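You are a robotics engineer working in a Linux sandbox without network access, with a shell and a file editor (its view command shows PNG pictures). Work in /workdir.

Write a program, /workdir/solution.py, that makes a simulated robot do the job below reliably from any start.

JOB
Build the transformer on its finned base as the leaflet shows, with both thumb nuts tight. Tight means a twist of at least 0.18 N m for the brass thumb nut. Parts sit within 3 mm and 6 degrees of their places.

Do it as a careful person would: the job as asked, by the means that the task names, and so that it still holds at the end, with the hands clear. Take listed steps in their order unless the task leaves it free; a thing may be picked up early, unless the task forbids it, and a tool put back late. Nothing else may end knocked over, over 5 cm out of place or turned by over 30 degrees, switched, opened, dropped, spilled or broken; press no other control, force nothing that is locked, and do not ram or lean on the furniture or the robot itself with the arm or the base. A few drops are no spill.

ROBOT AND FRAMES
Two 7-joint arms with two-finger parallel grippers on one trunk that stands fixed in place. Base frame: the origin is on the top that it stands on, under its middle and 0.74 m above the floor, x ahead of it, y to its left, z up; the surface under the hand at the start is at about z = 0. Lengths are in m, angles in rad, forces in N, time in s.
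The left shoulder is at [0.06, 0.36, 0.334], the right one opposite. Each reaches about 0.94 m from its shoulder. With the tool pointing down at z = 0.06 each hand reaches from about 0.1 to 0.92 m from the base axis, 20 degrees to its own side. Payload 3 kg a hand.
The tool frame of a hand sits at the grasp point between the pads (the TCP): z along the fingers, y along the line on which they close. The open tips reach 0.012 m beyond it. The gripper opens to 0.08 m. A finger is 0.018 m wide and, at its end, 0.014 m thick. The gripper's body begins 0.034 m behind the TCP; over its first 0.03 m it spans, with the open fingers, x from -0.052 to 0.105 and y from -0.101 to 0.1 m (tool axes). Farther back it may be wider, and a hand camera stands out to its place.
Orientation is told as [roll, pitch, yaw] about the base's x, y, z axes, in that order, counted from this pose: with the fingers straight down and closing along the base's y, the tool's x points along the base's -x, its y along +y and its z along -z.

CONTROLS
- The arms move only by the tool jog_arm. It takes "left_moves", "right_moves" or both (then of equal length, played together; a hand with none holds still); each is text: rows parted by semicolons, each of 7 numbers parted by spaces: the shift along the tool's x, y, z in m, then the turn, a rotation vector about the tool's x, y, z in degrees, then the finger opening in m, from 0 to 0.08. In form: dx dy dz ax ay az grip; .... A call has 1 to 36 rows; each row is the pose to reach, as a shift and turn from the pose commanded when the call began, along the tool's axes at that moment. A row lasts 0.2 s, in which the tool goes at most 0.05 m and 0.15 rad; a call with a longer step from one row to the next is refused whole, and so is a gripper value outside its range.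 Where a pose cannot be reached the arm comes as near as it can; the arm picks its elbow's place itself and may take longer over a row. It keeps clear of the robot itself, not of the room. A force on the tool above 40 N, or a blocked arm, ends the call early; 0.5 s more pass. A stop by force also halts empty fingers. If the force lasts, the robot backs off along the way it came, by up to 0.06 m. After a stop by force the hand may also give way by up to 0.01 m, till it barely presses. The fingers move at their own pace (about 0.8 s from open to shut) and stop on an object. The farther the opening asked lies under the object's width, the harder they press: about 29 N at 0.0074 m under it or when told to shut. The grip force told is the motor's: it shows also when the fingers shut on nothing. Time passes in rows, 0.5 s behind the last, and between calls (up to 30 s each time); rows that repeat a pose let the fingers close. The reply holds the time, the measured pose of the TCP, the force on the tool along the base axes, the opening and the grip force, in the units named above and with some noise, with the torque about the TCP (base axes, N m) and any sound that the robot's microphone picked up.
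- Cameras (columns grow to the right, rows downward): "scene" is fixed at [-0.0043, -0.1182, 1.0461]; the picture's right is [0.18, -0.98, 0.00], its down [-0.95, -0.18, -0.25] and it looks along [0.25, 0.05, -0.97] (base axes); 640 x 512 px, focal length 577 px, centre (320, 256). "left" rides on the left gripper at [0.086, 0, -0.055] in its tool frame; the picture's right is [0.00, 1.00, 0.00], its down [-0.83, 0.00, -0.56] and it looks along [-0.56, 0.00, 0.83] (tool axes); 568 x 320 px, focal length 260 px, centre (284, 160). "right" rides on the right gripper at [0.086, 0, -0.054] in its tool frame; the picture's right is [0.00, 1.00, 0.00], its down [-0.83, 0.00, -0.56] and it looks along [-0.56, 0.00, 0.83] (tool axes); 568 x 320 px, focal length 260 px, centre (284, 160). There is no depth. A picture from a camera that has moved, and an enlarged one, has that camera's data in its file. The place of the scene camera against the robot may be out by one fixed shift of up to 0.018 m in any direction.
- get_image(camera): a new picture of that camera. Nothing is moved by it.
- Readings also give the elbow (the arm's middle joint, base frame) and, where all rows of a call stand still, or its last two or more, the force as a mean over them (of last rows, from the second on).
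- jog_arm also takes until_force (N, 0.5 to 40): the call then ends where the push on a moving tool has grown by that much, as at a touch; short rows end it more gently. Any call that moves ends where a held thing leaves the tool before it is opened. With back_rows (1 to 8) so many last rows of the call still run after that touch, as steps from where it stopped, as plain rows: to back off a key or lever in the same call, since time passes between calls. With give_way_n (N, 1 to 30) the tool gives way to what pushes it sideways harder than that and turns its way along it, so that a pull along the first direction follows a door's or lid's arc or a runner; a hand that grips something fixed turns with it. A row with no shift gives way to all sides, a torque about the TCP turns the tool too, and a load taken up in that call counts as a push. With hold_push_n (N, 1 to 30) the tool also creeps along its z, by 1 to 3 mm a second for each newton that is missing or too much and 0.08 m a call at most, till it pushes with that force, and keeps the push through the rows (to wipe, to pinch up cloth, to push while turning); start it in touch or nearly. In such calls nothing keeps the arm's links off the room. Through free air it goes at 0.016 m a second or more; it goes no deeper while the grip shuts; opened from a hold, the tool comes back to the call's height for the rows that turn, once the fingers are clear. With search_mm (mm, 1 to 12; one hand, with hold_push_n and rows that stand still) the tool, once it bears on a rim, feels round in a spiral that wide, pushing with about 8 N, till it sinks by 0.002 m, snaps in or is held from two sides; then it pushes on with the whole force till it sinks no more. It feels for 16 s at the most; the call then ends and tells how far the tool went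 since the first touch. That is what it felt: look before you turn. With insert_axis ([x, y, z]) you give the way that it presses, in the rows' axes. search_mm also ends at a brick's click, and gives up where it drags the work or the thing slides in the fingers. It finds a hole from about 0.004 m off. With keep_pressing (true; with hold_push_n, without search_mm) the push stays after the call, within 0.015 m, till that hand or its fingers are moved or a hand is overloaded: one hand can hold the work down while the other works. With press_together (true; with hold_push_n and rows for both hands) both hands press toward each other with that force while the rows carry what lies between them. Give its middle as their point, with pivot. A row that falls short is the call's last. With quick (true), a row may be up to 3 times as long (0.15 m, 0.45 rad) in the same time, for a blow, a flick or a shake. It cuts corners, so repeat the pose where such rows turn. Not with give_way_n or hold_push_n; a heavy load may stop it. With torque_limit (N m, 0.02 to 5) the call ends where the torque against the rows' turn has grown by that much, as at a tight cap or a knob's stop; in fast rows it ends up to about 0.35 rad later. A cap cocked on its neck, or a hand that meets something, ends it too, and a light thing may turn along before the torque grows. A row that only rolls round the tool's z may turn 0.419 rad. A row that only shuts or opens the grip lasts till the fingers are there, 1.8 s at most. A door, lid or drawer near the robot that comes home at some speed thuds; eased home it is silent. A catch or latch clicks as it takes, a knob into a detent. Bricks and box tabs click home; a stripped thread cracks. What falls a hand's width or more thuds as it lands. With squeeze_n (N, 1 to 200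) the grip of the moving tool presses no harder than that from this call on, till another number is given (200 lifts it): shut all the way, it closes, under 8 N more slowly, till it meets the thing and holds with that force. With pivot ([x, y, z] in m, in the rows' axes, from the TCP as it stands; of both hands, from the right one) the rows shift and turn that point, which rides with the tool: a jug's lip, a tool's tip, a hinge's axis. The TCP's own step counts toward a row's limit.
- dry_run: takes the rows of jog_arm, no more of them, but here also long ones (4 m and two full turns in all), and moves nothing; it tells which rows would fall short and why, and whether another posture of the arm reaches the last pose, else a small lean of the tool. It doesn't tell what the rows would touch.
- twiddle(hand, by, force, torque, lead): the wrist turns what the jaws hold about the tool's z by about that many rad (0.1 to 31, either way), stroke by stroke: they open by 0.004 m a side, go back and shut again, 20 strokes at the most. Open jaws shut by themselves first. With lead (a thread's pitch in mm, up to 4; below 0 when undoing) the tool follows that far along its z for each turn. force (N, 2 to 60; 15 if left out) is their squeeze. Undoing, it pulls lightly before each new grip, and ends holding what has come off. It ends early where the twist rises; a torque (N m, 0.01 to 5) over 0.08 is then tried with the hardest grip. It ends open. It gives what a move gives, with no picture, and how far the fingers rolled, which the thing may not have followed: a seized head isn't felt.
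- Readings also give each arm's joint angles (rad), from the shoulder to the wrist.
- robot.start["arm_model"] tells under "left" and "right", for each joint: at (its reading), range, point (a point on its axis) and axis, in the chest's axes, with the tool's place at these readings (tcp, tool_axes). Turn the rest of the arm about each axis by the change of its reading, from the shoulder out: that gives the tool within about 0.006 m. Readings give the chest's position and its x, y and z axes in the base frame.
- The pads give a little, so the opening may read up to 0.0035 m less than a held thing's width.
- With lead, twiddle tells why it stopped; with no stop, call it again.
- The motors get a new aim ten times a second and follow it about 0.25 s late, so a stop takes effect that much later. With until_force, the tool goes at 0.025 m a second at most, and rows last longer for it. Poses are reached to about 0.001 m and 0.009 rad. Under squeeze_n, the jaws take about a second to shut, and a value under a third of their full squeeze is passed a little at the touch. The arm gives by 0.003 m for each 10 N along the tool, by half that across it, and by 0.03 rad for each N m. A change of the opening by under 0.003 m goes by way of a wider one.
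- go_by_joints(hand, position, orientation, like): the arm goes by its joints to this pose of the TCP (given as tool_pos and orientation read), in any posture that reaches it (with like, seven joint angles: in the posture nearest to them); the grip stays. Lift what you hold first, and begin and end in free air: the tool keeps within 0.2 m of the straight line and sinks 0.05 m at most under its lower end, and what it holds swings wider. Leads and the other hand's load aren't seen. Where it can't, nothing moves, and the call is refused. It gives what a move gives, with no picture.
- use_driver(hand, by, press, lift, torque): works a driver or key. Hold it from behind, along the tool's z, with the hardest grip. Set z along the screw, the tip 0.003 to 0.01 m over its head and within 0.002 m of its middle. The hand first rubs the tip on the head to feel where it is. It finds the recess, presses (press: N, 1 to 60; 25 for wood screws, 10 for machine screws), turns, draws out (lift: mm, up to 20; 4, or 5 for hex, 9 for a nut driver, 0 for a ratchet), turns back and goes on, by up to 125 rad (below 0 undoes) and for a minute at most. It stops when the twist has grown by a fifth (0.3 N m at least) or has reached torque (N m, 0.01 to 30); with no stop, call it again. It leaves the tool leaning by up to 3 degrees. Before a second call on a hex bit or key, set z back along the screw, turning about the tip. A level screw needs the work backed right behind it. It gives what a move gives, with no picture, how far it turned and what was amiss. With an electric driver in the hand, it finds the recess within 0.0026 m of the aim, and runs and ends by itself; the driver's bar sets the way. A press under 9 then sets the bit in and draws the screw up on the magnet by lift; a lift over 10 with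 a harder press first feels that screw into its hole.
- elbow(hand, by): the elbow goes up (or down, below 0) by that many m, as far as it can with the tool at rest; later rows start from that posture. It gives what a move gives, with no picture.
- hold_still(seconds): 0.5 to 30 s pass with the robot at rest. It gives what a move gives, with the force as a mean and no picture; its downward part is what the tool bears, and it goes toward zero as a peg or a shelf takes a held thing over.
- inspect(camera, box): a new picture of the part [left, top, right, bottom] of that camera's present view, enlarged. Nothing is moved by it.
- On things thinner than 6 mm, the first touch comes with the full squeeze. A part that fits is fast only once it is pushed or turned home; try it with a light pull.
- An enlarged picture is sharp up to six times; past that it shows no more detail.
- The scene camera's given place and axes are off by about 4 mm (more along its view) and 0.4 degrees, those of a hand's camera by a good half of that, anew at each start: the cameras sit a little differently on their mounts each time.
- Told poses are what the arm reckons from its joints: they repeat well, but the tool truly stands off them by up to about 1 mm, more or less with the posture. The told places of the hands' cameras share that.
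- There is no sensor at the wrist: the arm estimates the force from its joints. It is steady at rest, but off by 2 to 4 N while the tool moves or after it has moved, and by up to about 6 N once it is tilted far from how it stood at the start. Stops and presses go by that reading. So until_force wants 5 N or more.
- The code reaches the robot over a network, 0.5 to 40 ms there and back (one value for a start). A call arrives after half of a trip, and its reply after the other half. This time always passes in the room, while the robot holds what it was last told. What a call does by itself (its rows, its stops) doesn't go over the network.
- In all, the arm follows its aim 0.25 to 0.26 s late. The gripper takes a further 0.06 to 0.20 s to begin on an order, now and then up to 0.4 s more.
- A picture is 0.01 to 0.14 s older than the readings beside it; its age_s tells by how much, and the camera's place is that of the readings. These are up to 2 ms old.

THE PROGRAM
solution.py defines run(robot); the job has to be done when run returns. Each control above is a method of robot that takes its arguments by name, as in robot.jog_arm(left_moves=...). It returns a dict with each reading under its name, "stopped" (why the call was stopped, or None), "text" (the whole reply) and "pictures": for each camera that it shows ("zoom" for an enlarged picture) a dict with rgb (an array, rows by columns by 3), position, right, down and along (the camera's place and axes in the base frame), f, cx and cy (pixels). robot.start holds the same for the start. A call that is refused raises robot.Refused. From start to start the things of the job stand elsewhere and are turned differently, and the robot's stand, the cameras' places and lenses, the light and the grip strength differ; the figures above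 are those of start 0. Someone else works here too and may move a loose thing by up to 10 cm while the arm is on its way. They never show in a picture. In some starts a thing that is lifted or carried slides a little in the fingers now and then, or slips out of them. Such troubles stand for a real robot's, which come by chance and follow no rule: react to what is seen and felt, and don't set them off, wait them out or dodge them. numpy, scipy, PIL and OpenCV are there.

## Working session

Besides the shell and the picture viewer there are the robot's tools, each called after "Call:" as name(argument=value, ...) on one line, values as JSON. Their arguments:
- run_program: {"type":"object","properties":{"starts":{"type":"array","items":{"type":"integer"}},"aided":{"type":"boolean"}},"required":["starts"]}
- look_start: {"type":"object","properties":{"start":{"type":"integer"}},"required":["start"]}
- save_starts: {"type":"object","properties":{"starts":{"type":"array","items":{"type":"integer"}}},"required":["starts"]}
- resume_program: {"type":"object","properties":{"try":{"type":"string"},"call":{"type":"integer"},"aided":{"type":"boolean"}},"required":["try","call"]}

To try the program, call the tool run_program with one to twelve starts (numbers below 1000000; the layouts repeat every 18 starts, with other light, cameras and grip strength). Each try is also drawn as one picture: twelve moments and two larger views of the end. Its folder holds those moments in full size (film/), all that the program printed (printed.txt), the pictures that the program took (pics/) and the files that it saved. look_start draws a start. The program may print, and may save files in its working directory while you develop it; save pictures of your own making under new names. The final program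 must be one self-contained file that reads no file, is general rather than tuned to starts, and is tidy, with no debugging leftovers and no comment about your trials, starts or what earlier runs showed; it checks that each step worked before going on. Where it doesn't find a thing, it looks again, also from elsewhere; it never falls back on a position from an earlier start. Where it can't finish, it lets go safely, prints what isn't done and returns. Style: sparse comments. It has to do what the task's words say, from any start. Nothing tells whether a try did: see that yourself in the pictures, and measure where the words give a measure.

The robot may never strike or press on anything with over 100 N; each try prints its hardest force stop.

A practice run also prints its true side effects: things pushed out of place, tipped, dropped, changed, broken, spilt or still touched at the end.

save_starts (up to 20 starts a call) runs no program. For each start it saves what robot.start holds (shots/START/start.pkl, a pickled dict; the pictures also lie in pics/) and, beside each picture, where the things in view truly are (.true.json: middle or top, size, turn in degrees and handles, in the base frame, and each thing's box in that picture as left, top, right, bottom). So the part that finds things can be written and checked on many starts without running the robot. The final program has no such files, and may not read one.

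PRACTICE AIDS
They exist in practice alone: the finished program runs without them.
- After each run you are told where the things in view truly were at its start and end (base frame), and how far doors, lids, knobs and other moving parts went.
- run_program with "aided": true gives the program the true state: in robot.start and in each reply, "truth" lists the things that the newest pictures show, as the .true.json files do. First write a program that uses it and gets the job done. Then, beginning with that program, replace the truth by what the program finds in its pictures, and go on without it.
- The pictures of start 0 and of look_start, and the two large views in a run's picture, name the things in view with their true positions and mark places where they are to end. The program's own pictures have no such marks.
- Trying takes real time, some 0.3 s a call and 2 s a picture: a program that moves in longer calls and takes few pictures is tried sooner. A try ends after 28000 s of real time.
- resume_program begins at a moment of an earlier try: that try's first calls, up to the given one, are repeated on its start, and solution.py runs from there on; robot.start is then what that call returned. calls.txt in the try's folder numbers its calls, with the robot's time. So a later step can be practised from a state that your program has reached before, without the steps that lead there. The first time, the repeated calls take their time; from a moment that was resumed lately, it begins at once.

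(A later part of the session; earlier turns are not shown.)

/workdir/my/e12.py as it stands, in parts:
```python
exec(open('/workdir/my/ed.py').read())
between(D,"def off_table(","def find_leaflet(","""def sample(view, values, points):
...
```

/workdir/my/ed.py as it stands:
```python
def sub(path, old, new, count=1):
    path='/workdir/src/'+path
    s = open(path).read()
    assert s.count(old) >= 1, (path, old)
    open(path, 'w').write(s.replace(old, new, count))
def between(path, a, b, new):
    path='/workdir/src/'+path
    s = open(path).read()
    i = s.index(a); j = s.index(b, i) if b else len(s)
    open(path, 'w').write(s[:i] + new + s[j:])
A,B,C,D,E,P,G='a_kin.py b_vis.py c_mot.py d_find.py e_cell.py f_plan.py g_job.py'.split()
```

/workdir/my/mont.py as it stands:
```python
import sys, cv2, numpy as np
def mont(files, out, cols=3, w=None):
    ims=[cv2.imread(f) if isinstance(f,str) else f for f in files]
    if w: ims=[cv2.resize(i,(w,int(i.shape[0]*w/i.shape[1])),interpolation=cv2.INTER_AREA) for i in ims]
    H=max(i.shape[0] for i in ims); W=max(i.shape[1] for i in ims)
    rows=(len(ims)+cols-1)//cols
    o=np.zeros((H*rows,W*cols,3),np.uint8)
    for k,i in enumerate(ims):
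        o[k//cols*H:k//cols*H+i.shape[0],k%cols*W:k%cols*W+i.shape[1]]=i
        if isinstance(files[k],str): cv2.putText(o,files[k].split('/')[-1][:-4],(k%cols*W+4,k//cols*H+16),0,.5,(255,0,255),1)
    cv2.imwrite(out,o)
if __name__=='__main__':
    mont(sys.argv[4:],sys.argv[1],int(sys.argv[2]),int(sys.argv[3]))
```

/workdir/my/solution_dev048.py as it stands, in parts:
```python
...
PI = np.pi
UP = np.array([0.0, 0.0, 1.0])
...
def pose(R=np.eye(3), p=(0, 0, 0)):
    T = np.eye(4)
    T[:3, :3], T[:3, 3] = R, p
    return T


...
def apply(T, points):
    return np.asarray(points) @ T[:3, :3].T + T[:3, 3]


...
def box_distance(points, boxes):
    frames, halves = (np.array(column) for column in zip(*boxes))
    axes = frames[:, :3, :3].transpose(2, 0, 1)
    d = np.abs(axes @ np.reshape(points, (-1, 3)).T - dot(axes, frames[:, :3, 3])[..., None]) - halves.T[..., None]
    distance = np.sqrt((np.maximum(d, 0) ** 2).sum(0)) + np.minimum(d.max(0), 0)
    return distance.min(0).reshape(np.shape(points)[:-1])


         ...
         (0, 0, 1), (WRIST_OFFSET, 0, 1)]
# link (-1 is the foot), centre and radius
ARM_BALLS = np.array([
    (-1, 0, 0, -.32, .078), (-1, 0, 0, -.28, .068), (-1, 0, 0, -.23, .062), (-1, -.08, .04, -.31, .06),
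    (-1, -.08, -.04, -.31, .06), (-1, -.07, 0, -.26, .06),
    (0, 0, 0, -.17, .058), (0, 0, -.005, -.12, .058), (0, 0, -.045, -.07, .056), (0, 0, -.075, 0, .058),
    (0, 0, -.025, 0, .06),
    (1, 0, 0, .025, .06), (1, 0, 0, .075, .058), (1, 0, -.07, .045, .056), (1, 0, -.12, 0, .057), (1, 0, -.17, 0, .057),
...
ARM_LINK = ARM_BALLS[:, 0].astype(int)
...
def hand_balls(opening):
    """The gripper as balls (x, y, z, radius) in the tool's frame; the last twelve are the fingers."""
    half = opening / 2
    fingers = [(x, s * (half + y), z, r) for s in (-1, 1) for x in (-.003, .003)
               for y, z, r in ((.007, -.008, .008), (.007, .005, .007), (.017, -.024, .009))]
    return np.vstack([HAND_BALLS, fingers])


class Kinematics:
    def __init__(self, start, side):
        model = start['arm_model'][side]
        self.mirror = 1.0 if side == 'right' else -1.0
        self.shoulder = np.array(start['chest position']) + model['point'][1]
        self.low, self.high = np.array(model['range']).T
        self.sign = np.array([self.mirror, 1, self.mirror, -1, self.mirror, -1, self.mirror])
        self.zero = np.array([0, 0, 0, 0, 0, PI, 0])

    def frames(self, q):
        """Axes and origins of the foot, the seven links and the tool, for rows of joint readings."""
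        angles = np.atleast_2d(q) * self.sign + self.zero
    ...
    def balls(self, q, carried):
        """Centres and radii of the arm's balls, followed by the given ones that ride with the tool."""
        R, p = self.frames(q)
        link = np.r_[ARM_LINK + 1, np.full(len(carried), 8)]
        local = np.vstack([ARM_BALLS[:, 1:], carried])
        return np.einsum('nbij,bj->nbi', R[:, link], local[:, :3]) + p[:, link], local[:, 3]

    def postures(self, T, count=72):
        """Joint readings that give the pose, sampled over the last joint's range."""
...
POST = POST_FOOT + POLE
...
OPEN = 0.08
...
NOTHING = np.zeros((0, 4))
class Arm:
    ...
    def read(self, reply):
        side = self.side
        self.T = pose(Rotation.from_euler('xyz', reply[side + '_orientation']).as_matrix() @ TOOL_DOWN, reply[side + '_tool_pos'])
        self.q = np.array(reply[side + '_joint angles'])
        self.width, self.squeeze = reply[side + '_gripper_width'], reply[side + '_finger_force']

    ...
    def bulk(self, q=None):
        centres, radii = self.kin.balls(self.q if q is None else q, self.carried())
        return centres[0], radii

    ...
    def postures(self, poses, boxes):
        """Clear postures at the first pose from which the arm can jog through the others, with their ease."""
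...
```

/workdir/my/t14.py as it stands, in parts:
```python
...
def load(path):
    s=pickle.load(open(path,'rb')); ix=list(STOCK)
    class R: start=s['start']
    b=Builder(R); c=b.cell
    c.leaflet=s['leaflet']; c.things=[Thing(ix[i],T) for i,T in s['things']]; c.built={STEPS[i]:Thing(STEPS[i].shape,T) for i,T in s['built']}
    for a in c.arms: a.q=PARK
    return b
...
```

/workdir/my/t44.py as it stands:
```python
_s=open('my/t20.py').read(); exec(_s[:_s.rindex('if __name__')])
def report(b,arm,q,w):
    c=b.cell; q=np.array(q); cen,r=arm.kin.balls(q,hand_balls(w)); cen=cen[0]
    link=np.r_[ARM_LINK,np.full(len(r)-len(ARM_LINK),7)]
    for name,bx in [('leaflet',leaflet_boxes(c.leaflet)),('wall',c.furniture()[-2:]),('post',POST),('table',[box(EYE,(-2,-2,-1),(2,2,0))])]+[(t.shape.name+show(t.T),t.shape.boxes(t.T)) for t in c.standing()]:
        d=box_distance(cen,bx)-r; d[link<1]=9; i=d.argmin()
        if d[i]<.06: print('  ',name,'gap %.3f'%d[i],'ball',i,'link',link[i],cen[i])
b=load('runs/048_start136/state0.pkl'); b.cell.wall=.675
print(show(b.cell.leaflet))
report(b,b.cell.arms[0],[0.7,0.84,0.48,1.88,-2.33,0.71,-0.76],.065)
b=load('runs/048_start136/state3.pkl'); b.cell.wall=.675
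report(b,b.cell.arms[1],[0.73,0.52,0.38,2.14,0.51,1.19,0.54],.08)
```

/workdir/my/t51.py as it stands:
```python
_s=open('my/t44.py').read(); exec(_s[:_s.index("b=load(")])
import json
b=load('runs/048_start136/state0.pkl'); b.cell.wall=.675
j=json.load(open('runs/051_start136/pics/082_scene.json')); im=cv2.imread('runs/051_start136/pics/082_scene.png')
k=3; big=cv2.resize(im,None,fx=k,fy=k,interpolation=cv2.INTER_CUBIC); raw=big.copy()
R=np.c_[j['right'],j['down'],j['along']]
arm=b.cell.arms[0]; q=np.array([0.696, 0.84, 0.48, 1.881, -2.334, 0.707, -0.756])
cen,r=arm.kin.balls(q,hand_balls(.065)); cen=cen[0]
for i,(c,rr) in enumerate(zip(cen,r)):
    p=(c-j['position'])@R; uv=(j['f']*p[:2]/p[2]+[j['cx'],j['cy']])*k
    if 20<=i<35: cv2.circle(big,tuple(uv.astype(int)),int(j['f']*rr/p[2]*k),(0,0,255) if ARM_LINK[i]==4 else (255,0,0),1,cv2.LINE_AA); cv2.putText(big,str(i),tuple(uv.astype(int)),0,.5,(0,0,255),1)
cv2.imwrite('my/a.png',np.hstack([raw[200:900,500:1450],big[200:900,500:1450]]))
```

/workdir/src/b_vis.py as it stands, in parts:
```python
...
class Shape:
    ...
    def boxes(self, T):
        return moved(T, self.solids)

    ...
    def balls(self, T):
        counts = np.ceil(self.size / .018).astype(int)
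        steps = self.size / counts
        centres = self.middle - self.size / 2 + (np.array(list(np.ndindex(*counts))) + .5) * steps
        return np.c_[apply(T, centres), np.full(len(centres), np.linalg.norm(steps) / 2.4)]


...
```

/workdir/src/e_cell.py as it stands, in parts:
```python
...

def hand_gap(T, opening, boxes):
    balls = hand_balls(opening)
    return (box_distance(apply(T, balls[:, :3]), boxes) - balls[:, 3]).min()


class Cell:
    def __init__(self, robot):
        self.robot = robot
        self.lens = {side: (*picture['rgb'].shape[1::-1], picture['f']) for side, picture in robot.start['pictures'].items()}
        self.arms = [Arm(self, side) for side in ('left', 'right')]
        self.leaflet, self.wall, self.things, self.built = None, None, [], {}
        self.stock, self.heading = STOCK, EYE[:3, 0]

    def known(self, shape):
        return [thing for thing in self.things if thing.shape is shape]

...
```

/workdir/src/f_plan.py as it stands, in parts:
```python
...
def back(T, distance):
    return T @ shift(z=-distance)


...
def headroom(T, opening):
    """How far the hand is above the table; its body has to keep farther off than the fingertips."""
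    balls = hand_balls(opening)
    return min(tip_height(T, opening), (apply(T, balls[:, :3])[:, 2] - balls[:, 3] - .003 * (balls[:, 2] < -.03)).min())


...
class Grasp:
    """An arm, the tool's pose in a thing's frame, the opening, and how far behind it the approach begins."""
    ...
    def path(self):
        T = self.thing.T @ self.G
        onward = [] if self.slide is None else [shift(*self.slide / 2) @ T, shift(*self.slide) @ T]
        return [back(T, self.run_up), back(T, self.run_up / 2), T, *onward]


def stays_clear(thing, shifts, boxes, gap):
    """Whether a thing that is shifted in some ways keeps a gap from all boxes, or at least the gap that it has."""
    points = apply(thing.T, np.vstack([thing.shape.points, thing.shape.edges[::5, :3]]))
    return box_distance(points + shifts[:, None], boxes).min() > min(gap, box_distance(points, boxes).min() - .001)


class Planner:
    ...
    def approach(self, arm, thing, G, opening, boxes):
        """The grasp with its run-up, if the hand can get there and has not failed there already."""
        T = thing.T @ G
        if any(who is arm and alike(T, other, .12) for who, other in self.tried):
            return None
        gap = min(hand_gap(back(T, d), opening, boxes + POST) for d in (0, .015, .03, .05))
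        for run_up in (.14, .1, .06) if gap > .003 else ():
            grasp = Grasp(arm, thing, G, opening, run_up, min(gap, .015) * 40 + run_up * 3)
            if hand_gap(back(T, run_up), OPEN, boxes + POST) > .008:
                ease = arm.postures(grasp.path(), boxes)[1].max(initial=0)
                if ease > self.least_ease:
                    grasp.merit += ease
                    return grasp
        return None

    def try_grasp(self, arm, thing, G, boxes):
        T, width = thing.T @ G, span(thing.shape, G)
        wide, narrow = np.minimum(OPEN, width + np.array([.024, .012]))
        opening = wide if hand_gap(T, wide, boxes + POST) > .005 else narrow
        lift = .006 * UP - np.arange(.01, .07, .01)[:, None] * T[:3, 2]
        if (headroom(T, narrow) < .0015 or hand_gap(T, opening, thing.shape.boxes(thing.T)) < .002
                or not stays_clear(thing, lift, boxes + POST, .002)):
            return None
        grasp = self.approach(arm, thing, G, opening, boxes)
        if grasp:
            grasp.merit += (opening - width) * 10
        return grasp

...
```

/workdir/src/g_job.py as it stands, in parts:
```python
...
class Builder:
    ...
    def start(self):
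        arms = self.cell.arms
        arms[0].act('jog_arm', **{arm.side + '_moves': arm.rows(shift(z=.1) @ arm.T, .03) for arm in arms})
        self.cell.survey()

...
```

View /workdir/my/a.png

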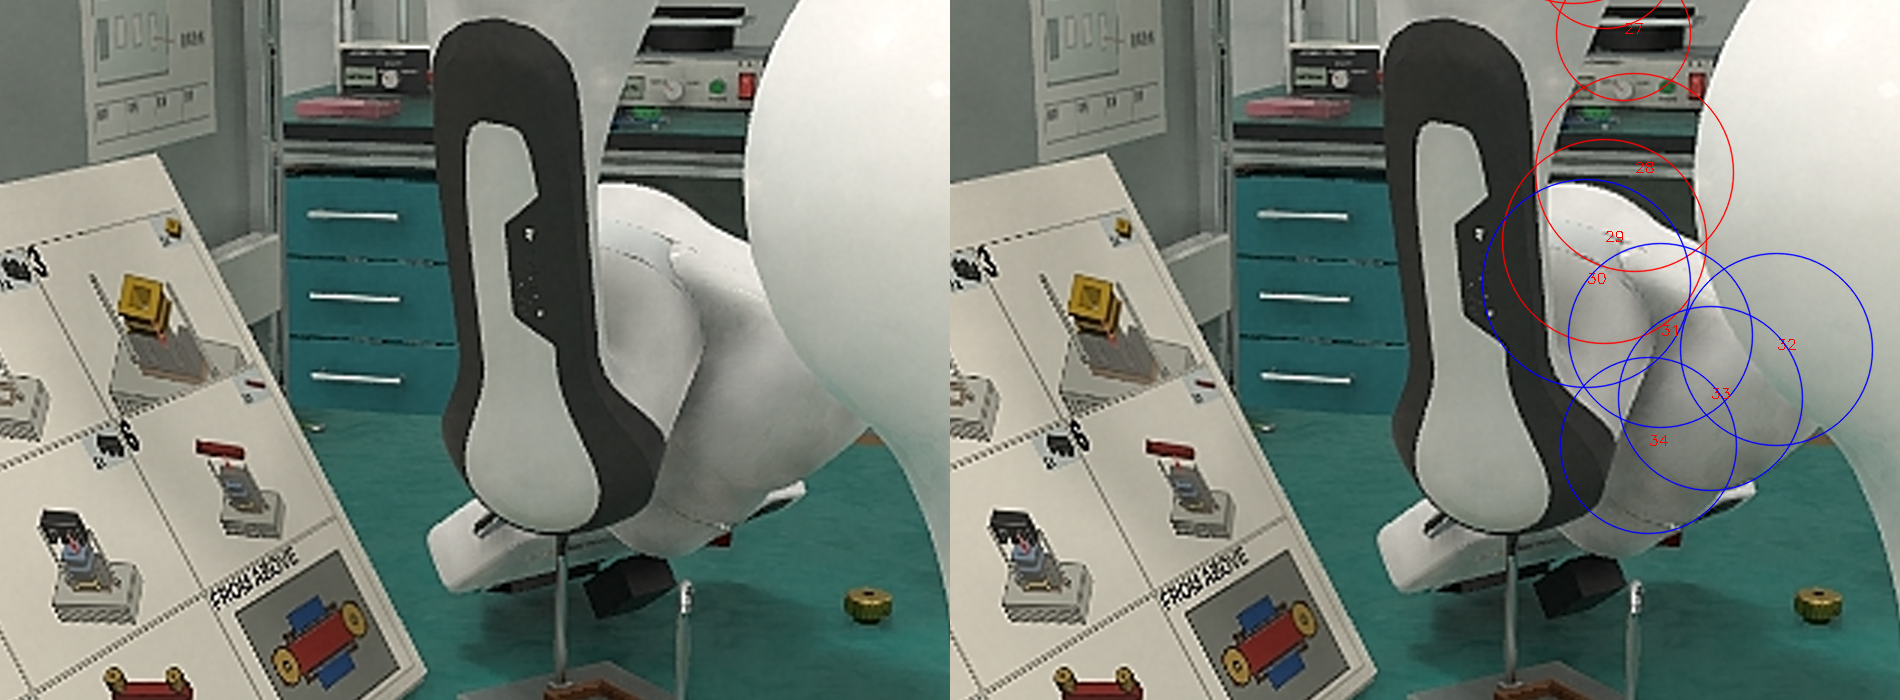

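```bash
cd /workdir; ls shots; cat > my/t52.py <<'E'
_s=open('my/t44.py').read(); exec(_s[:_s.index("b=load(")])
import json,sys
out=[]
for n in sys.argv[1:]:
    st=pickle.load(open('shots/%s/start.pkl'%n,'rb')); j=st['pictures']['scene']; im=j['rgb'][:,:,::-1]
    k=1.5; big=cv2.resize(im,None,fx=k,fy=k,interpolation=cv2.INTER_CUBIC)
    R=np.c_[j['right'],j['down'],j['along']]
    print(n,np.round(j['position'],2))
    for side in ('left','right'):
        kin=Kinematics(st,side); cen,r=kin.balls(np.array(st[side+'_joint angles']),NOTHING); cen=cen[0]
        for i,(c,rr) in enumerate(zip(cen,r)):
            p=(c-j['position'])@R; uv=(j['f']*p[:2]/p[2]+[j['cx'],j['cy']])*k
            col=[(0,0,0),(0,160,0),(255,0,255),(0,200,255),(255,200,0),(0,0,255),(255,0,0),(255,0,0)][ARM_LINK[i]+1]
            if p[2]>.1: cv2.circle(big,tuple(uv.astype(int)),int(j['f']*rr/p[2]*k),col,1,cv2.LINE_AA)
    cv2.imwrite('my/s%s.png'%n,big)
E
OMP_NUM_THREADS=1 python3 my/t52.py 0 1 2 3 4 5 6 7 8 9 10 11 12 13 14 15 16 17
```

```text
0
1
10
11
12
13
14
15
16
17
2
3
4
5
6
7
8
9
0 [-0.   -0.12  1.05]
1 [-0.1  -0.01  0.87]
2 [0.12 0.85 0.32]
3 [-0.02  0.1   1.  ]
4 [ 0.07 -0.11  1.06]
5 [-0.04 -0.03  1.04]
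6 [-0.08  0.16  1.02]
7 [-0.06  0.13  1.04]
8 [0.06 0.11 0.99]
9 [0.21 0.86 0.44]
10 [-0.04 -0.08  1.03]
11 [0.05 0.21 0.97]
12 [ 0.07 -0.73  0.51]
13 [ 0.03 -0.05  1.06]
14 [0.07 0.86 0.36]
15 [-0.02 -0.11  1.  ]
16 [0.1  0.19 1.03]
17 [ 0.27 -0.76  0.48]
```

```bash
cd /workdir; python3 my/mont.py my/a.png 2 960 my/s9.png my/s17.png my/s0.png my/s11.png
```

```text
(no output)
```

View /workdir/my/a.png

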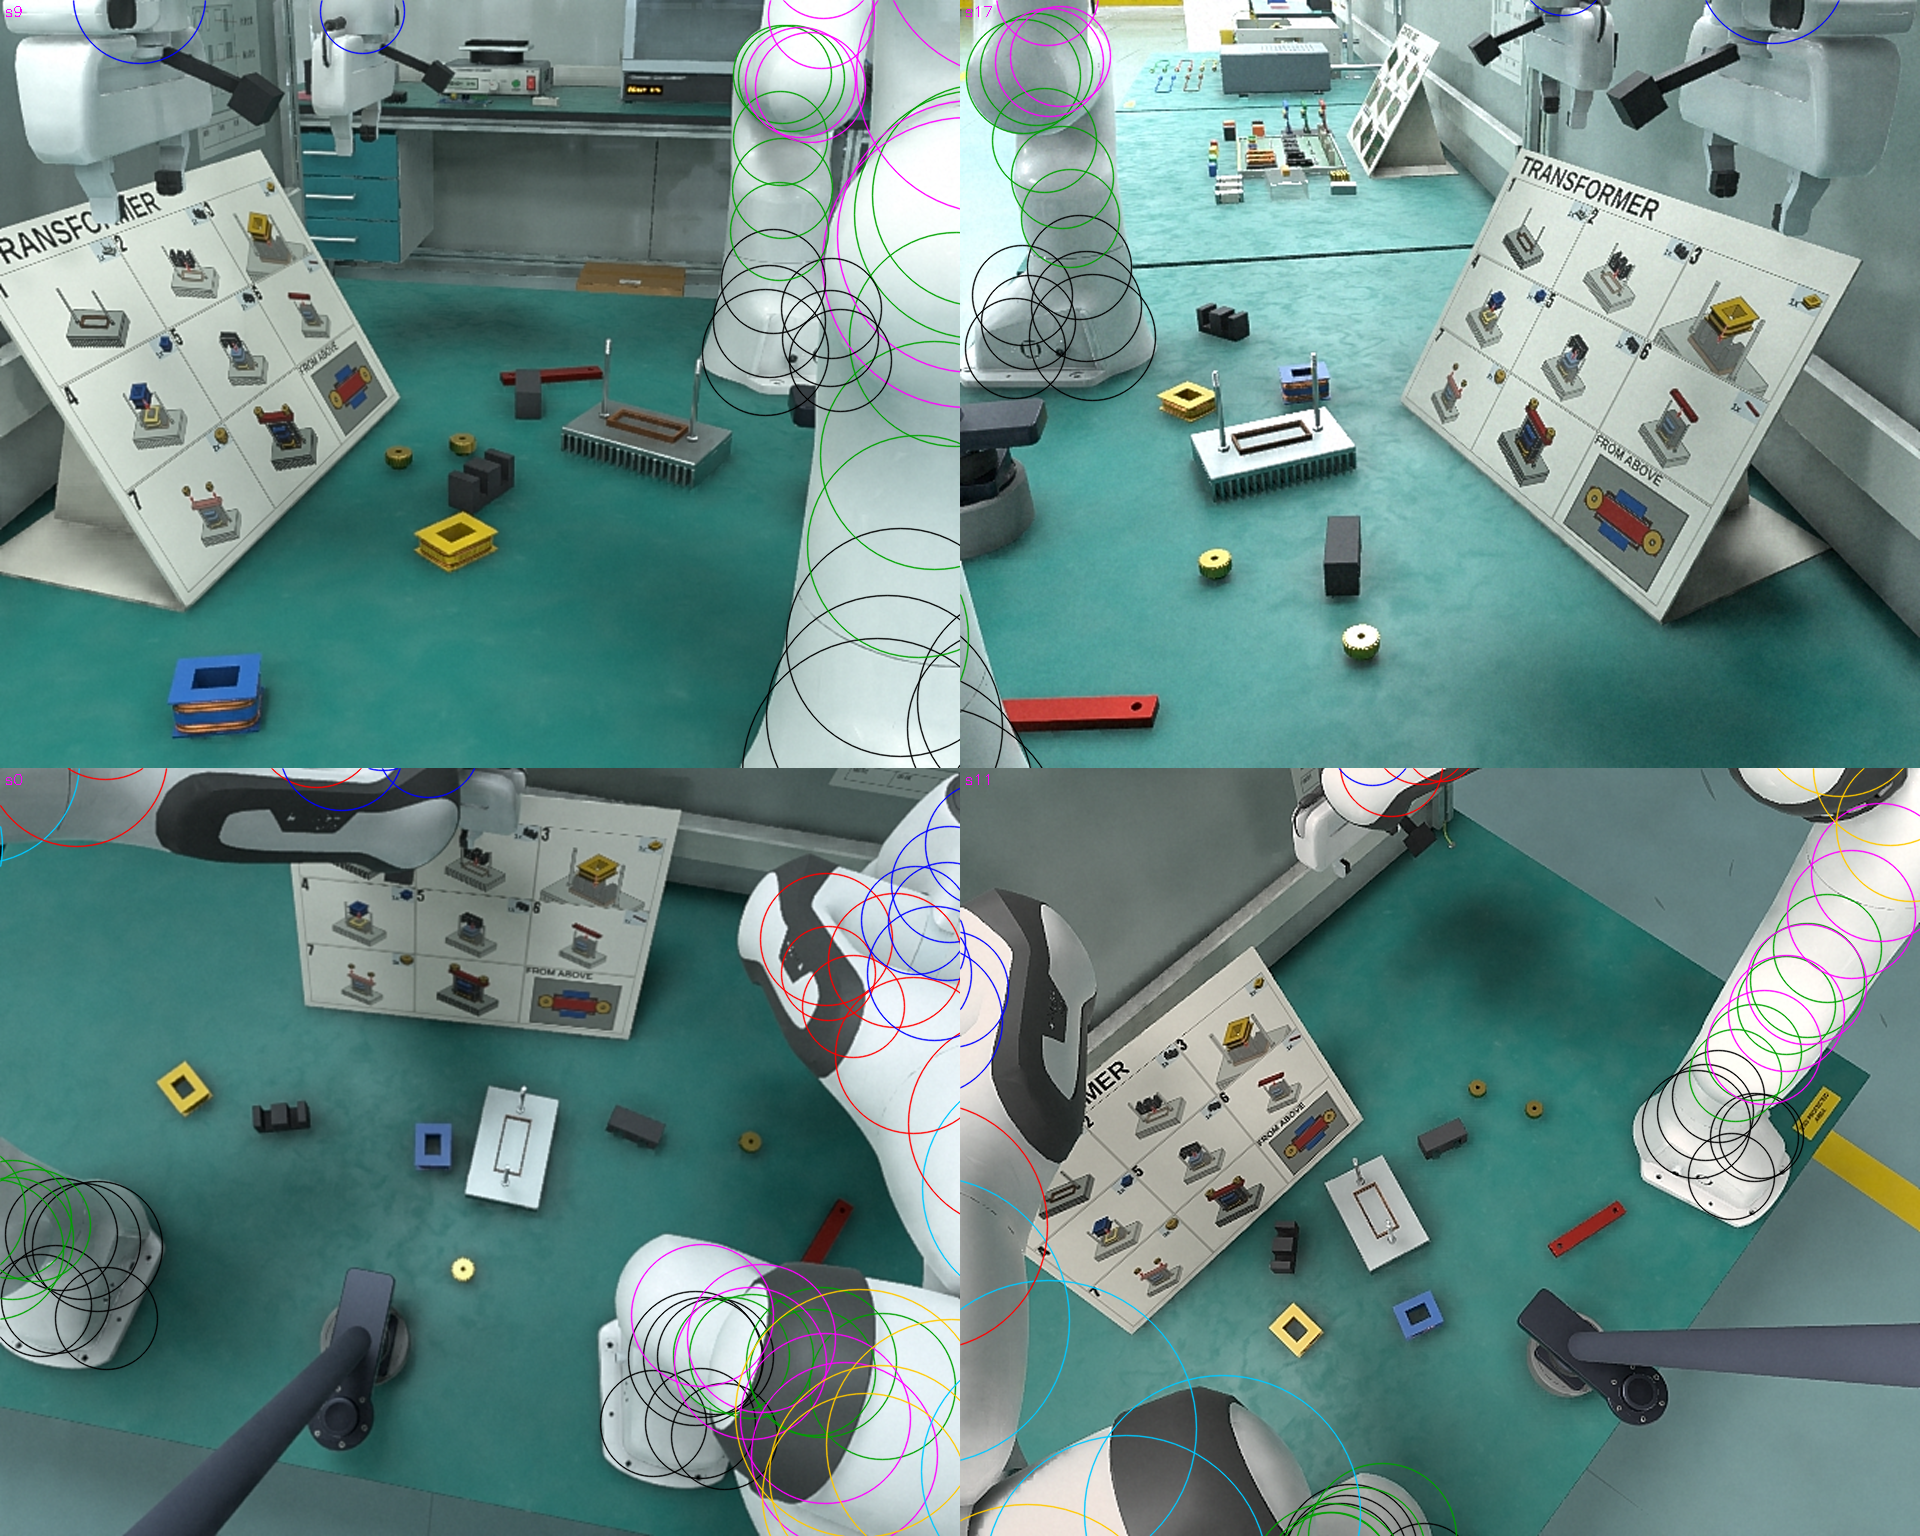

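```bash
cd /workdir; python3 - <<'E'
exec(open('my/ed.py').read())
sub(A,"# link (-1 is the foot), centre and radius\n","# The right arm, of which the left is the mirror image: link (-1 is the foot), centre and radius.\n")
sub(A,"""        self.zero = np.array([0, 0, 0, 0, 0, PI, 0])
""","""        self.zero = np.array([0, 0, 0, 0, 0, PI, 0])
        self.bulk = ARM_BALLS[:, 1:].copy()
        self.bulk[np.arange(len(ARM_LINK)), np.where(np.isin(ARM_LINK, (1, 3, 5)), 2, 1)] *= self.mirror
""")
sub(A,"np.vstack([ARM_BALLS[:, 1:], carried])","np.vstack([self.bulk, carried])")
between(E,"def hand_gap(","\n\nclass Cell",'''def hand_gap(T, opening, boxes, backs=(0,)):
    """The least room round the hand at some distances behind a pose."""
    balls = hand_balls(opening)
    return (box_distance(apply(T, balls[:, :3]) - np.outer(backs, T[:3, 2])[:, None], boxes) - balls[:, 3]).min()
''')
between(P,"        gap = min(hand_gap(back(T, d), opening","                ease = arm.postures(grasp.path()","""        gap = hand_gap(T, opening, boxes + POST, (0, .015, .03, .045))
        for run_up in (.14, .1, .06) if gap > .003 else ():
            backs = np.arange(run_up, .005, -.01)
            lifts = .006 * UP - np.outer(backs, T[:3, 2])
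            if hand_gap(T, OPEN, boxes + POST, backs[:-5]) > .008 and (not opening or stays_clear(thing, lifts, boxes + POST, .002)):
                grasp = Grasp(arm, thing, G, opening, run_up, min(gap, .015) * 40 + run_up * 3)
""")
between(P,"        lift = .006 * UP - np.arange","            return None\n        grasp = self.approach","""        if headroom(T, narrow) < .0015 or hand_gap(T, opening, thing.shape.boxes(thing.T)) < .002:
""")
E
sed -n '/def approach/,/def seat_path/p' src/f_plan.py; python3 -c "
import numpy as np
for r in (.14,.1,.06): print(np.arange(r,.005,-.01)[:-5])"; OMP_NUM_THREADS=1 python3 my/t51.py; OMP_NUM_THREADS=1 python3 my/t52.py 0 11 7 3; python3 my/mont.py my/b.png 2 800 my/s0.png my/s11.png my/s7.png my/s3.png
```

```text
    def approach(self, arm, thing, G, opening, boxes):
        """The grasp with its run-up, if the hand can get there and has not failed there already."""
        T = thing.T @ G
        if any(who is arm and alike(T, other, .12) for who, other in self.tried):
            return None
        gap = hand_gap(T, opening, boxes + POST, (0, .015, .03, .045))
        for run_up in (.14, .1, .06) if gap > .003 else ():
            backs = np.arange(run_up, .005, -.01)
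            lifts = .006 * UP - np.outer(backs, T[:3, 2])
            if hand_gap(T, OPEN, boxes + POST, backs[:-5]) > .008 and (not opening or stays_clear(thing, lifts, boxes + POST, .002)):
                grasp = Grasp(arm, thing, G, opening, run_up, min(gap, .015) * 40 + run_up * 3)
                ease = arm.postures(grasp.path(), boxes)[1].max(initial=0)
                if ease > self.least_ease:
                    grasp.merit += ease
                    return grasp
        return None

    def try_grasp(self, arm, thing, G, boxes):
        T, width = thing.T @ G, span(thing.shape, G)
        wide, narrow = np.minimum(OPEN, width + np.array([.024, .012]))
        opening = wide if hand_gap(T, wide, boxes + POST) > .005 else narrow
        if headroom(T, narrow) < .0015 or hand_gap(T, opening, thing.shape.boxes(thing.T)) < .002:
            return None
        grasp = self.approach(arm, thing, G, opening, boxes)
        if grasp:
            grasp.merit += (opening - width) * 10
        return grasp

    def seat_path(self, step, seat, in_hand):
[0.14 0.13 0.12 0.11 0.1  0.09 0.08 0.07 0.06]
[0.1  0.09 0.08 0.07 0.06]
[0.06]
0 [-0.   -0.12  1.05]
11 [0.05 0.21 0.97]
7 [-0.06  0.13  1.04]
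3 [-0.02  0.1   1.  ]
```

View /workdir/my/a.png

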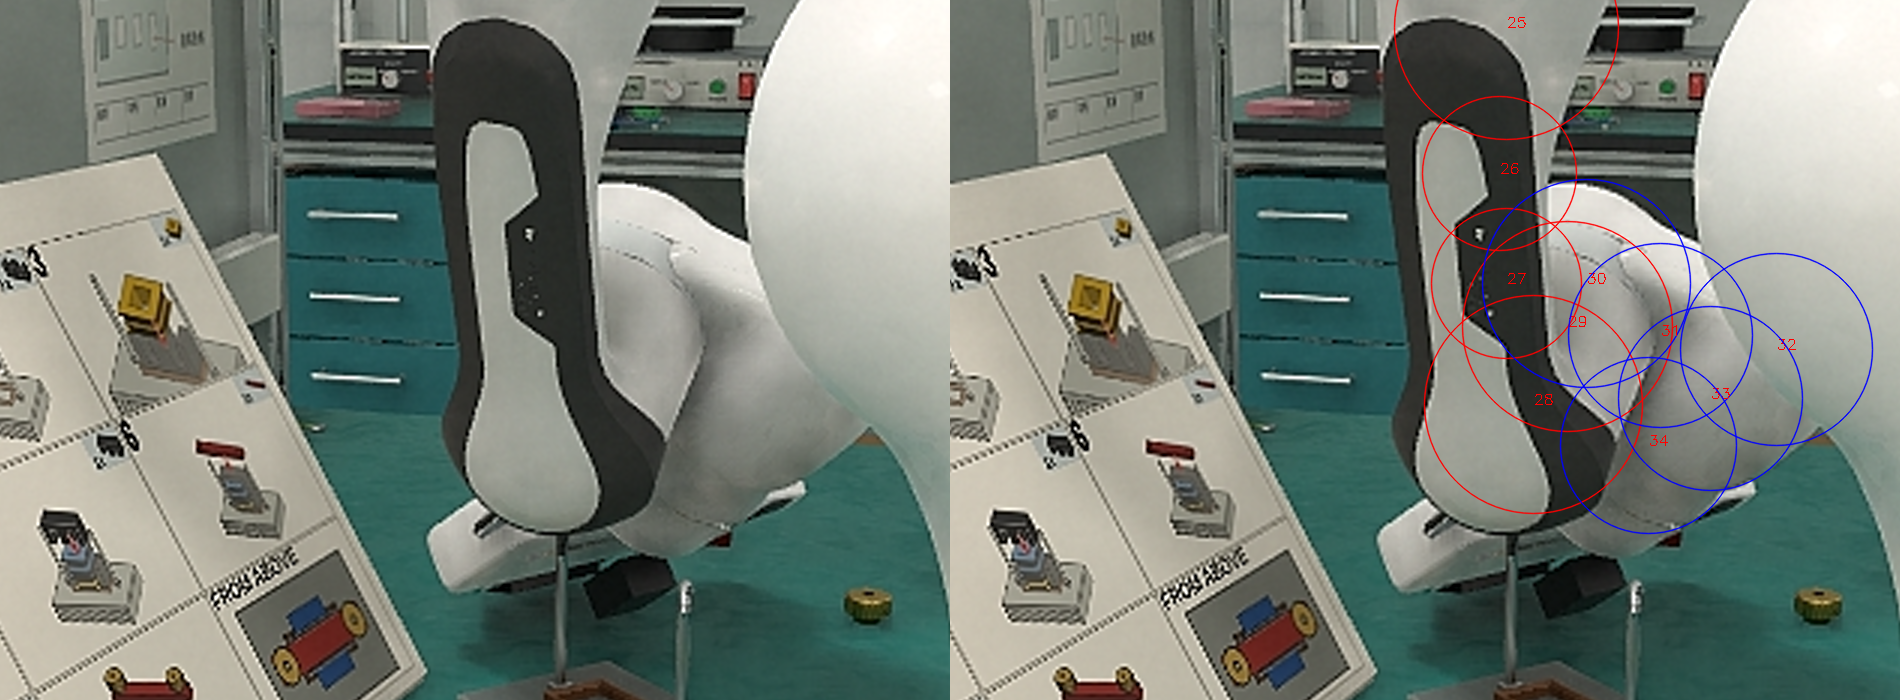

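View /workdir/my/b.png

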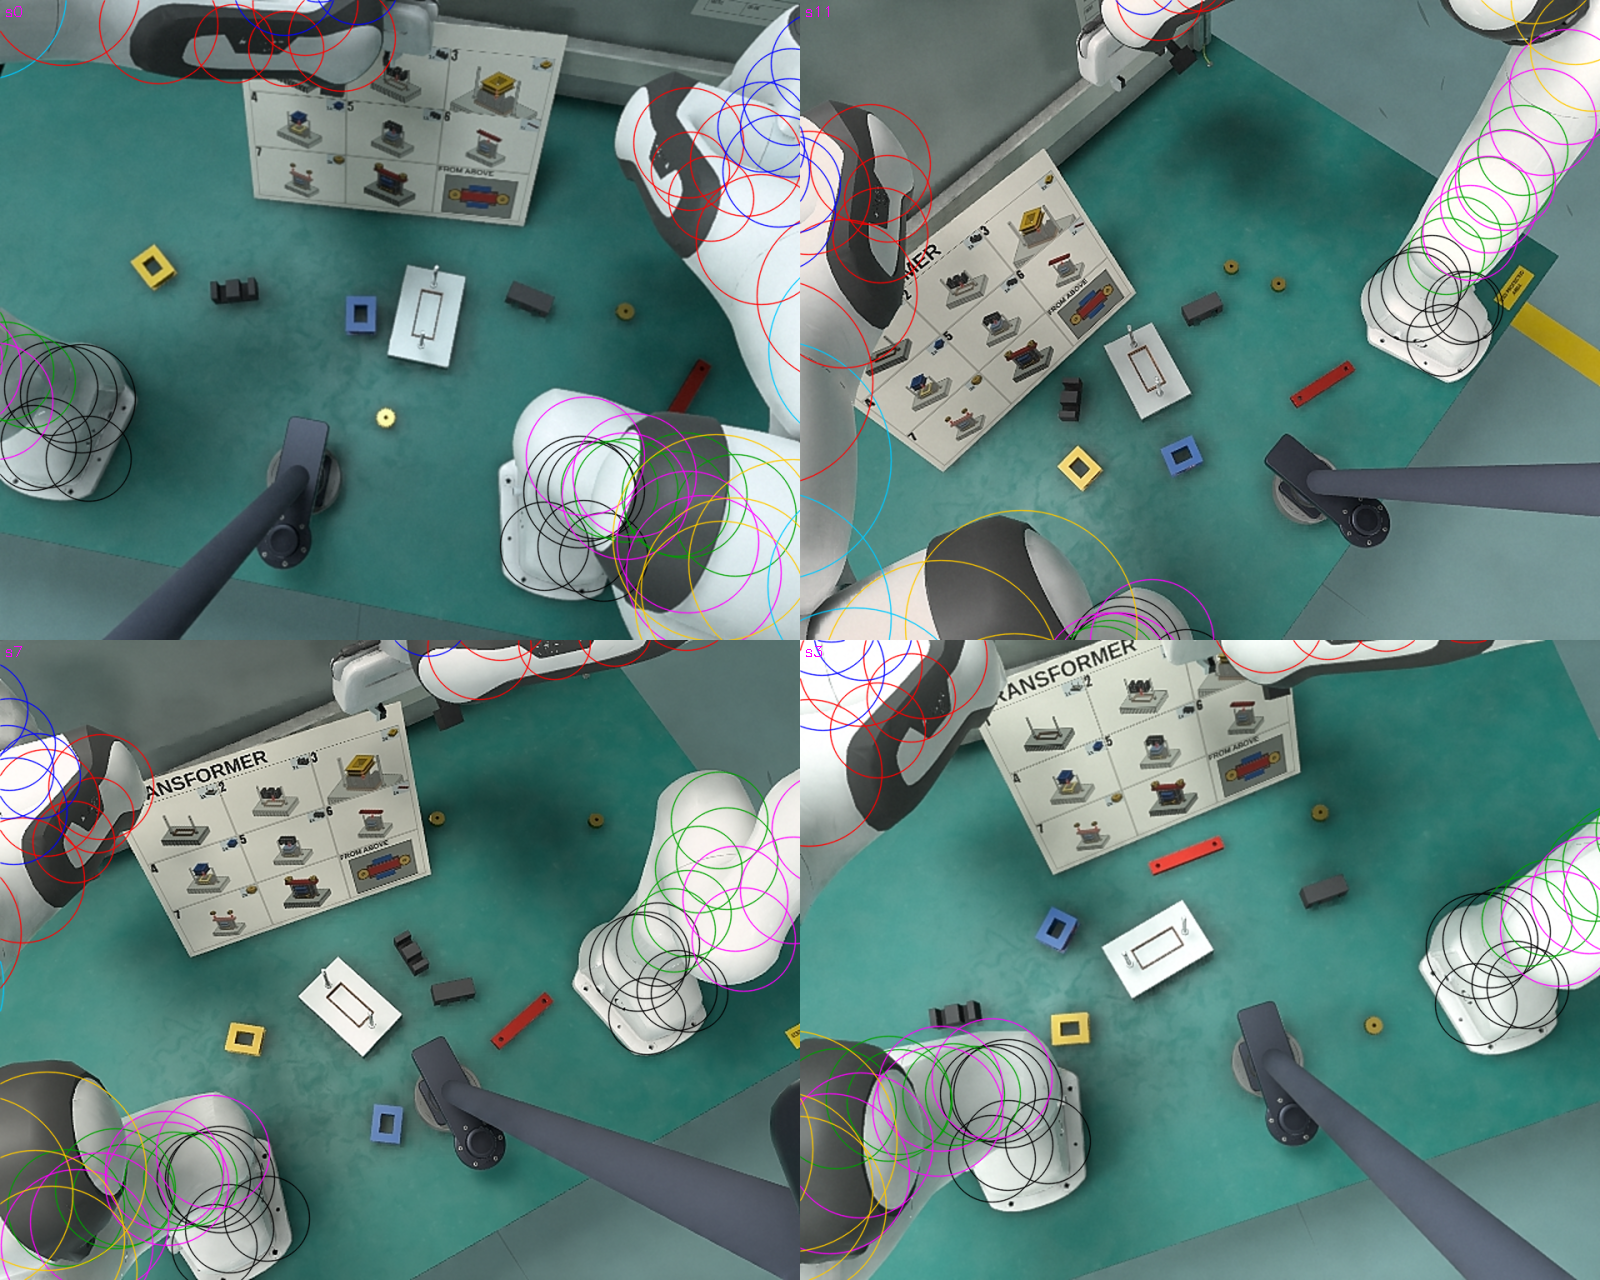

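```bash
cd /workdir; sed -n '30,80p' my/t20.py; (OMP_NUM_THREADS=1 timeout 560 python3 my/t20.py 0 1 2 3 4 5 6 8 9 > my/o1.txt 2>&1 &  OMP_NUM_THREADS=1 timeout 560 python3 my/t20.py 7 10 11 12 13 14 15 16 17 > my/o2.txt 2>&1; wait); cat my/o1.txt my/o2.txt | cut -c1-420
```

```text
                b.cell.things.remove(g.thing); g.arm.load=g.thing; g.arm.in_hand=inv(g.G)
                try: s+='/%d'%goto(g.arm,p.seat_path(step,seat,inv(step.grasp)))
                finally: g.arm.load=None; b.cell.things.append(g.thing)
            return g.thing,s
        s+='(%s -> %s)'%(show(g.thing.T@g.G@pose(TOOL_DOWN)),show(pl.thing.T@g.G@pose(TOOL_DOWN))) if step is not STEPS[0] and step is not STEPS[3] or abs((g.thing.T@g.G)[2,2])>.9 else '(turn)'
        g.thing.T=pl.rest
    raise Trouble('loop '+s)
def whole(b,routes=False):
    c=b.cell; out=[]; t=time.time()
    for step in STEPS:
        try:
            if not c.known(step.shape): out.append('-'); continue
            th,s=chain_(b,step,routes)
            c.things.remove(th); c.built[step]=Thing(step.shape,step.seat); out.append(s)
        except Trouble as e: out.append('FAIL(%s: %s)'%(step.name,e))
    return ' | '.join(out)+' %.0fs'%(time.time()-t)
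def one(i): return '%d: '%i+whole(layout(i),True)
if __name__=='__main__':
    from multiprocessing import Pool
    with Pool(2) as p:
        for o in p.imap(one,[int(a) for a in sys.argv[1:]] or range(18)): print(o,flush=True)
0: r3.1/2/3 | r2.0/2([262 293 14|0 0 140] -> [440 300 14|0 0 140])l3.3/2/2 | l3.5/1/1 | l3.5/1/1 | r1.3/1([217 -516 17|0 32 -24] -> [280 50 17|0 32 -24])l3.3/4/2 | l3.0/1/2 | l1.8/1([324 -415 16|0 -14 -126] -> [280 50 16|-0 -14 99])l3.5/2/1 37s
1: r2.0/2([189 60 23|0 0 -163] -> [280 -0 23|0 0 -163])l3.3/2/1 | l3.5/1/1 | l3.5/2/1 | l3.4/2/1 | l3.5/1/1 | l3.5/2/1 | l2.8/2/1 15s
2: r1.8/2([400 299 23|-0 0 -82] -> [320 350 23|-0 0 8])r3.5/2/1 | r3.5/1/1 | r2.0/1([209 272 17|-0 -14 109] -> [200 150 17|-0 -14 109])r3.5/1/1 | r3.5/2/3 | r1.3/2([360 31 17|-0 32 -4] -> [285 -0 17|-0 32 -4])r3.5/2/2 | r3.5/2/2 | l3.3/2/2 29s
3: l1.2/1(turn)l3.3/2/3 | r1.5!0.15/2(drag [137 236 34|0 -14 150] by [0.11 0.07])r3.3/2/2 | r3.5/1/1 | l2.0/2([215 -165 23|0 0 92] -> [440 -300 23|0 0 92])r3.3/2/2 | r2.0!0.15/1(drag [337 62 25|0 0 30] by [-0.03 -0.03])r3.5/2/2 | l1.8/3([338 -203 14|0 0 126] -> [280 -50 14|0 0 126])r3.3/4/2 | l1.1!0.15/3(drag [6 -166 34|0 32 60] by [ 0.04 -0.  ])l1.2/1([43 -168 17|0 17 36] -> [280 -100 17|0 17 36])l3.3/1/1 181s
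4: l2.7/2/2 | r1.9/1([210 54 14|0 0 176] -> [280 50 14|0 0 176])l3.3/2/1 | r2.1/2([311 280 17|0 0 -123] -> [360 100 17|0 0 -78])l3.3/2/1 | l3.1/1/1 | l1.3/1([484 -267 17|0 17 149] -> [281 45 17|0 17 -76])l3.5/1/1 | l3.5/1/2 | l3.5/1/1 24s
5: r3.2/2/2 | r3.3/2/2 | r2.8/1/1 | r3.5/1/1 | r3.5/1/1 | l1.8/2([285 -222 15|-0 0 -90] -> [320 -0 14|-0 0 -90])r3.3/1/2 | l1.6/2([308 -398 16|0 -14 -150] -> [320 -0 16|0 -14 -150])r3.3/1/1 30s
6: r3.0/2/1 | r2.8/1/1 | r1.6/1([130 221 17|-0 -14 112] -> [324 340 17|-0 -14 112])r3.5/1/1 | l2.0/2([307 -179 23|0 0 90] -> [320 -100 23|0 0 135])r3.3/2/1 | l1.6/2([137 -158 14|0 0 -93] -> [320 -100 14|0 0 -48])r3.3/2/1 | r3.5/1/1 | r3.1/2/2 45s
8: l3.2/2/1 | r3.3/2/1 | r3.1/1/2 | r3.5/2/2 | r1.1/2([185 22 17|0 43 84] -> [205 49 17|0 43 -6])r3.5/2/1 | r3.5/1/1 | r3.5/2/2 19s
9: l3.3/2/1 | l3.5/1/1 | l3.5/1/1 | l3.5/1/2 | l3.5/1/1 | l3.5/1/2 | l3.5/1/1 6s
7: r3.3/4/1 | r3.5/2/1 | FAIL(blue coil: no clear way for the right arm) | l1.9/2([141 -87 22|0 0 164] -> [280 -50 22|0 0 -151])r3.3/4/1 | l0.3!0.15/3([52 -169 17|0 17 103] -> [243 -46 17|0 17 -122])r3.3/3/2 | r1.5/3([425 -212 17|0 -26 83] -> [440 -300 17|0 -26 83])r3.5/1/3 | r1.6/2([297 -455 17|0 -26 160] -> [440 -350 17|0 -26 70])r3.5/1/2 146s
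10: l1.5/2([215 -171 23|0 -26 -173] -> [395 -246 18|0 53 142])l1.5/1([400 -250 17|0 -14 142] -> [277 -248 21|-0 56 142])l3.5/1/1 | r3.3/3/1 | r2.1/1([240 322 17|0 -14 -171] -> [280 200 17|0 -14 -171])r3.5/1/2 | r1.1!0.15/2(drag [91 10 50|0 46 30] by [-0.02  0.08])r1.3/1(turn)r1.3/2([280 200 17|0 -14 57] -> [281 247 21|0 56 -78])r3.5/1/1 | r1.5/5([328 -400 17|-0 17 3] -> [280 200 17|-0 17 3])r3.5/3/1 | r3.5/1/1 | l1.3
11: l2.9/2/1 | r3.3/2/1 | r1.9/2([175 86 17|0 -26 -115] -> [280 200 17|0 -26 -115])r3.5/2/1 | r3.4/3/2 | l1.1/3([80 -154 17|0 17 73] -> [480 -250 17|0 17 73])l3.5/2/2 | l3.5/1/1 | l3.5/2/2 29s
12: l3.3/2/1 | r3.2/2/2 | r2.1/1([244 315 17|0 -14 131] -> [280 200 17|0 -14 131])r3.5/1/2 | l3.3/2/2 | l3.5/2/2 | l3.2/1/1 | l2.7/2/2 19s
13: r3.1/1/1 | r3.5/1/2 | r2.9/1/2 | r3.5/1/1 | l0.6/2([177 -218 16|0 -14 -155] -> [364 -180 16|0 -14 -155])l3.5/1/2 | l3.5/1/1 | l3.5/2/2 14s
14: l3.2/3/2 | l3.4/1/3 | r2.1/2([294 238 17|0 0 -129] -> [440 300 17|0 0 -129])l3.3/2/3 | l3.5/1/1 | r1.6/2([244 111 14|0 0 72] -> [200 -0 14|0 0 162])l3.0/2/3 | l3.5/2/1 | l1.8/2([293 -47 16|0 -14 -79] -> [360 -0 16|0 -14 -79])l3.5/1/2 25s
15: r2.9/2/2 | r3.4/2/2 | r2.1/3([509 245 17|0 0 -60] -> [355 151 17|0 0 -15])r3.5/2/2 | r3.5/1/1 | l3.3/2/1 | l3.5/1/1 | l1.8/1([181 -249 16|0 -14 -150] -> [240 -200 16|0 -14 -150])l3.5/1/2 21s
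16: r3.3/2/1 | r3.5/1/1 | r3.5/1/1 | r3.2/1/1 | l1.2/2([204 -211 17|-0 -26 -65] -> [322 -205 17|0 -26 115])l3.3/3/2 | l3.5/2/2 | l2.0/1([218 -78 14|0 0 -139] -> [360 -50 14|0 0 -139])r3.3/2/1 10s
17: l1.5/1(turn)l3.5/1/2 | r1.8/2([176 195 15|0 0 133] -> [280 350 14|0 0 -137])r3.5/2/2 | r3.5/1/1 | r3.4/2/2 | r1.4!0.15/2(drag [161 -259 28|0 46 30] by [0.11 0.08])l3.2/2/2 | l3.5/2/1 | l3.4/1/3 39s
```

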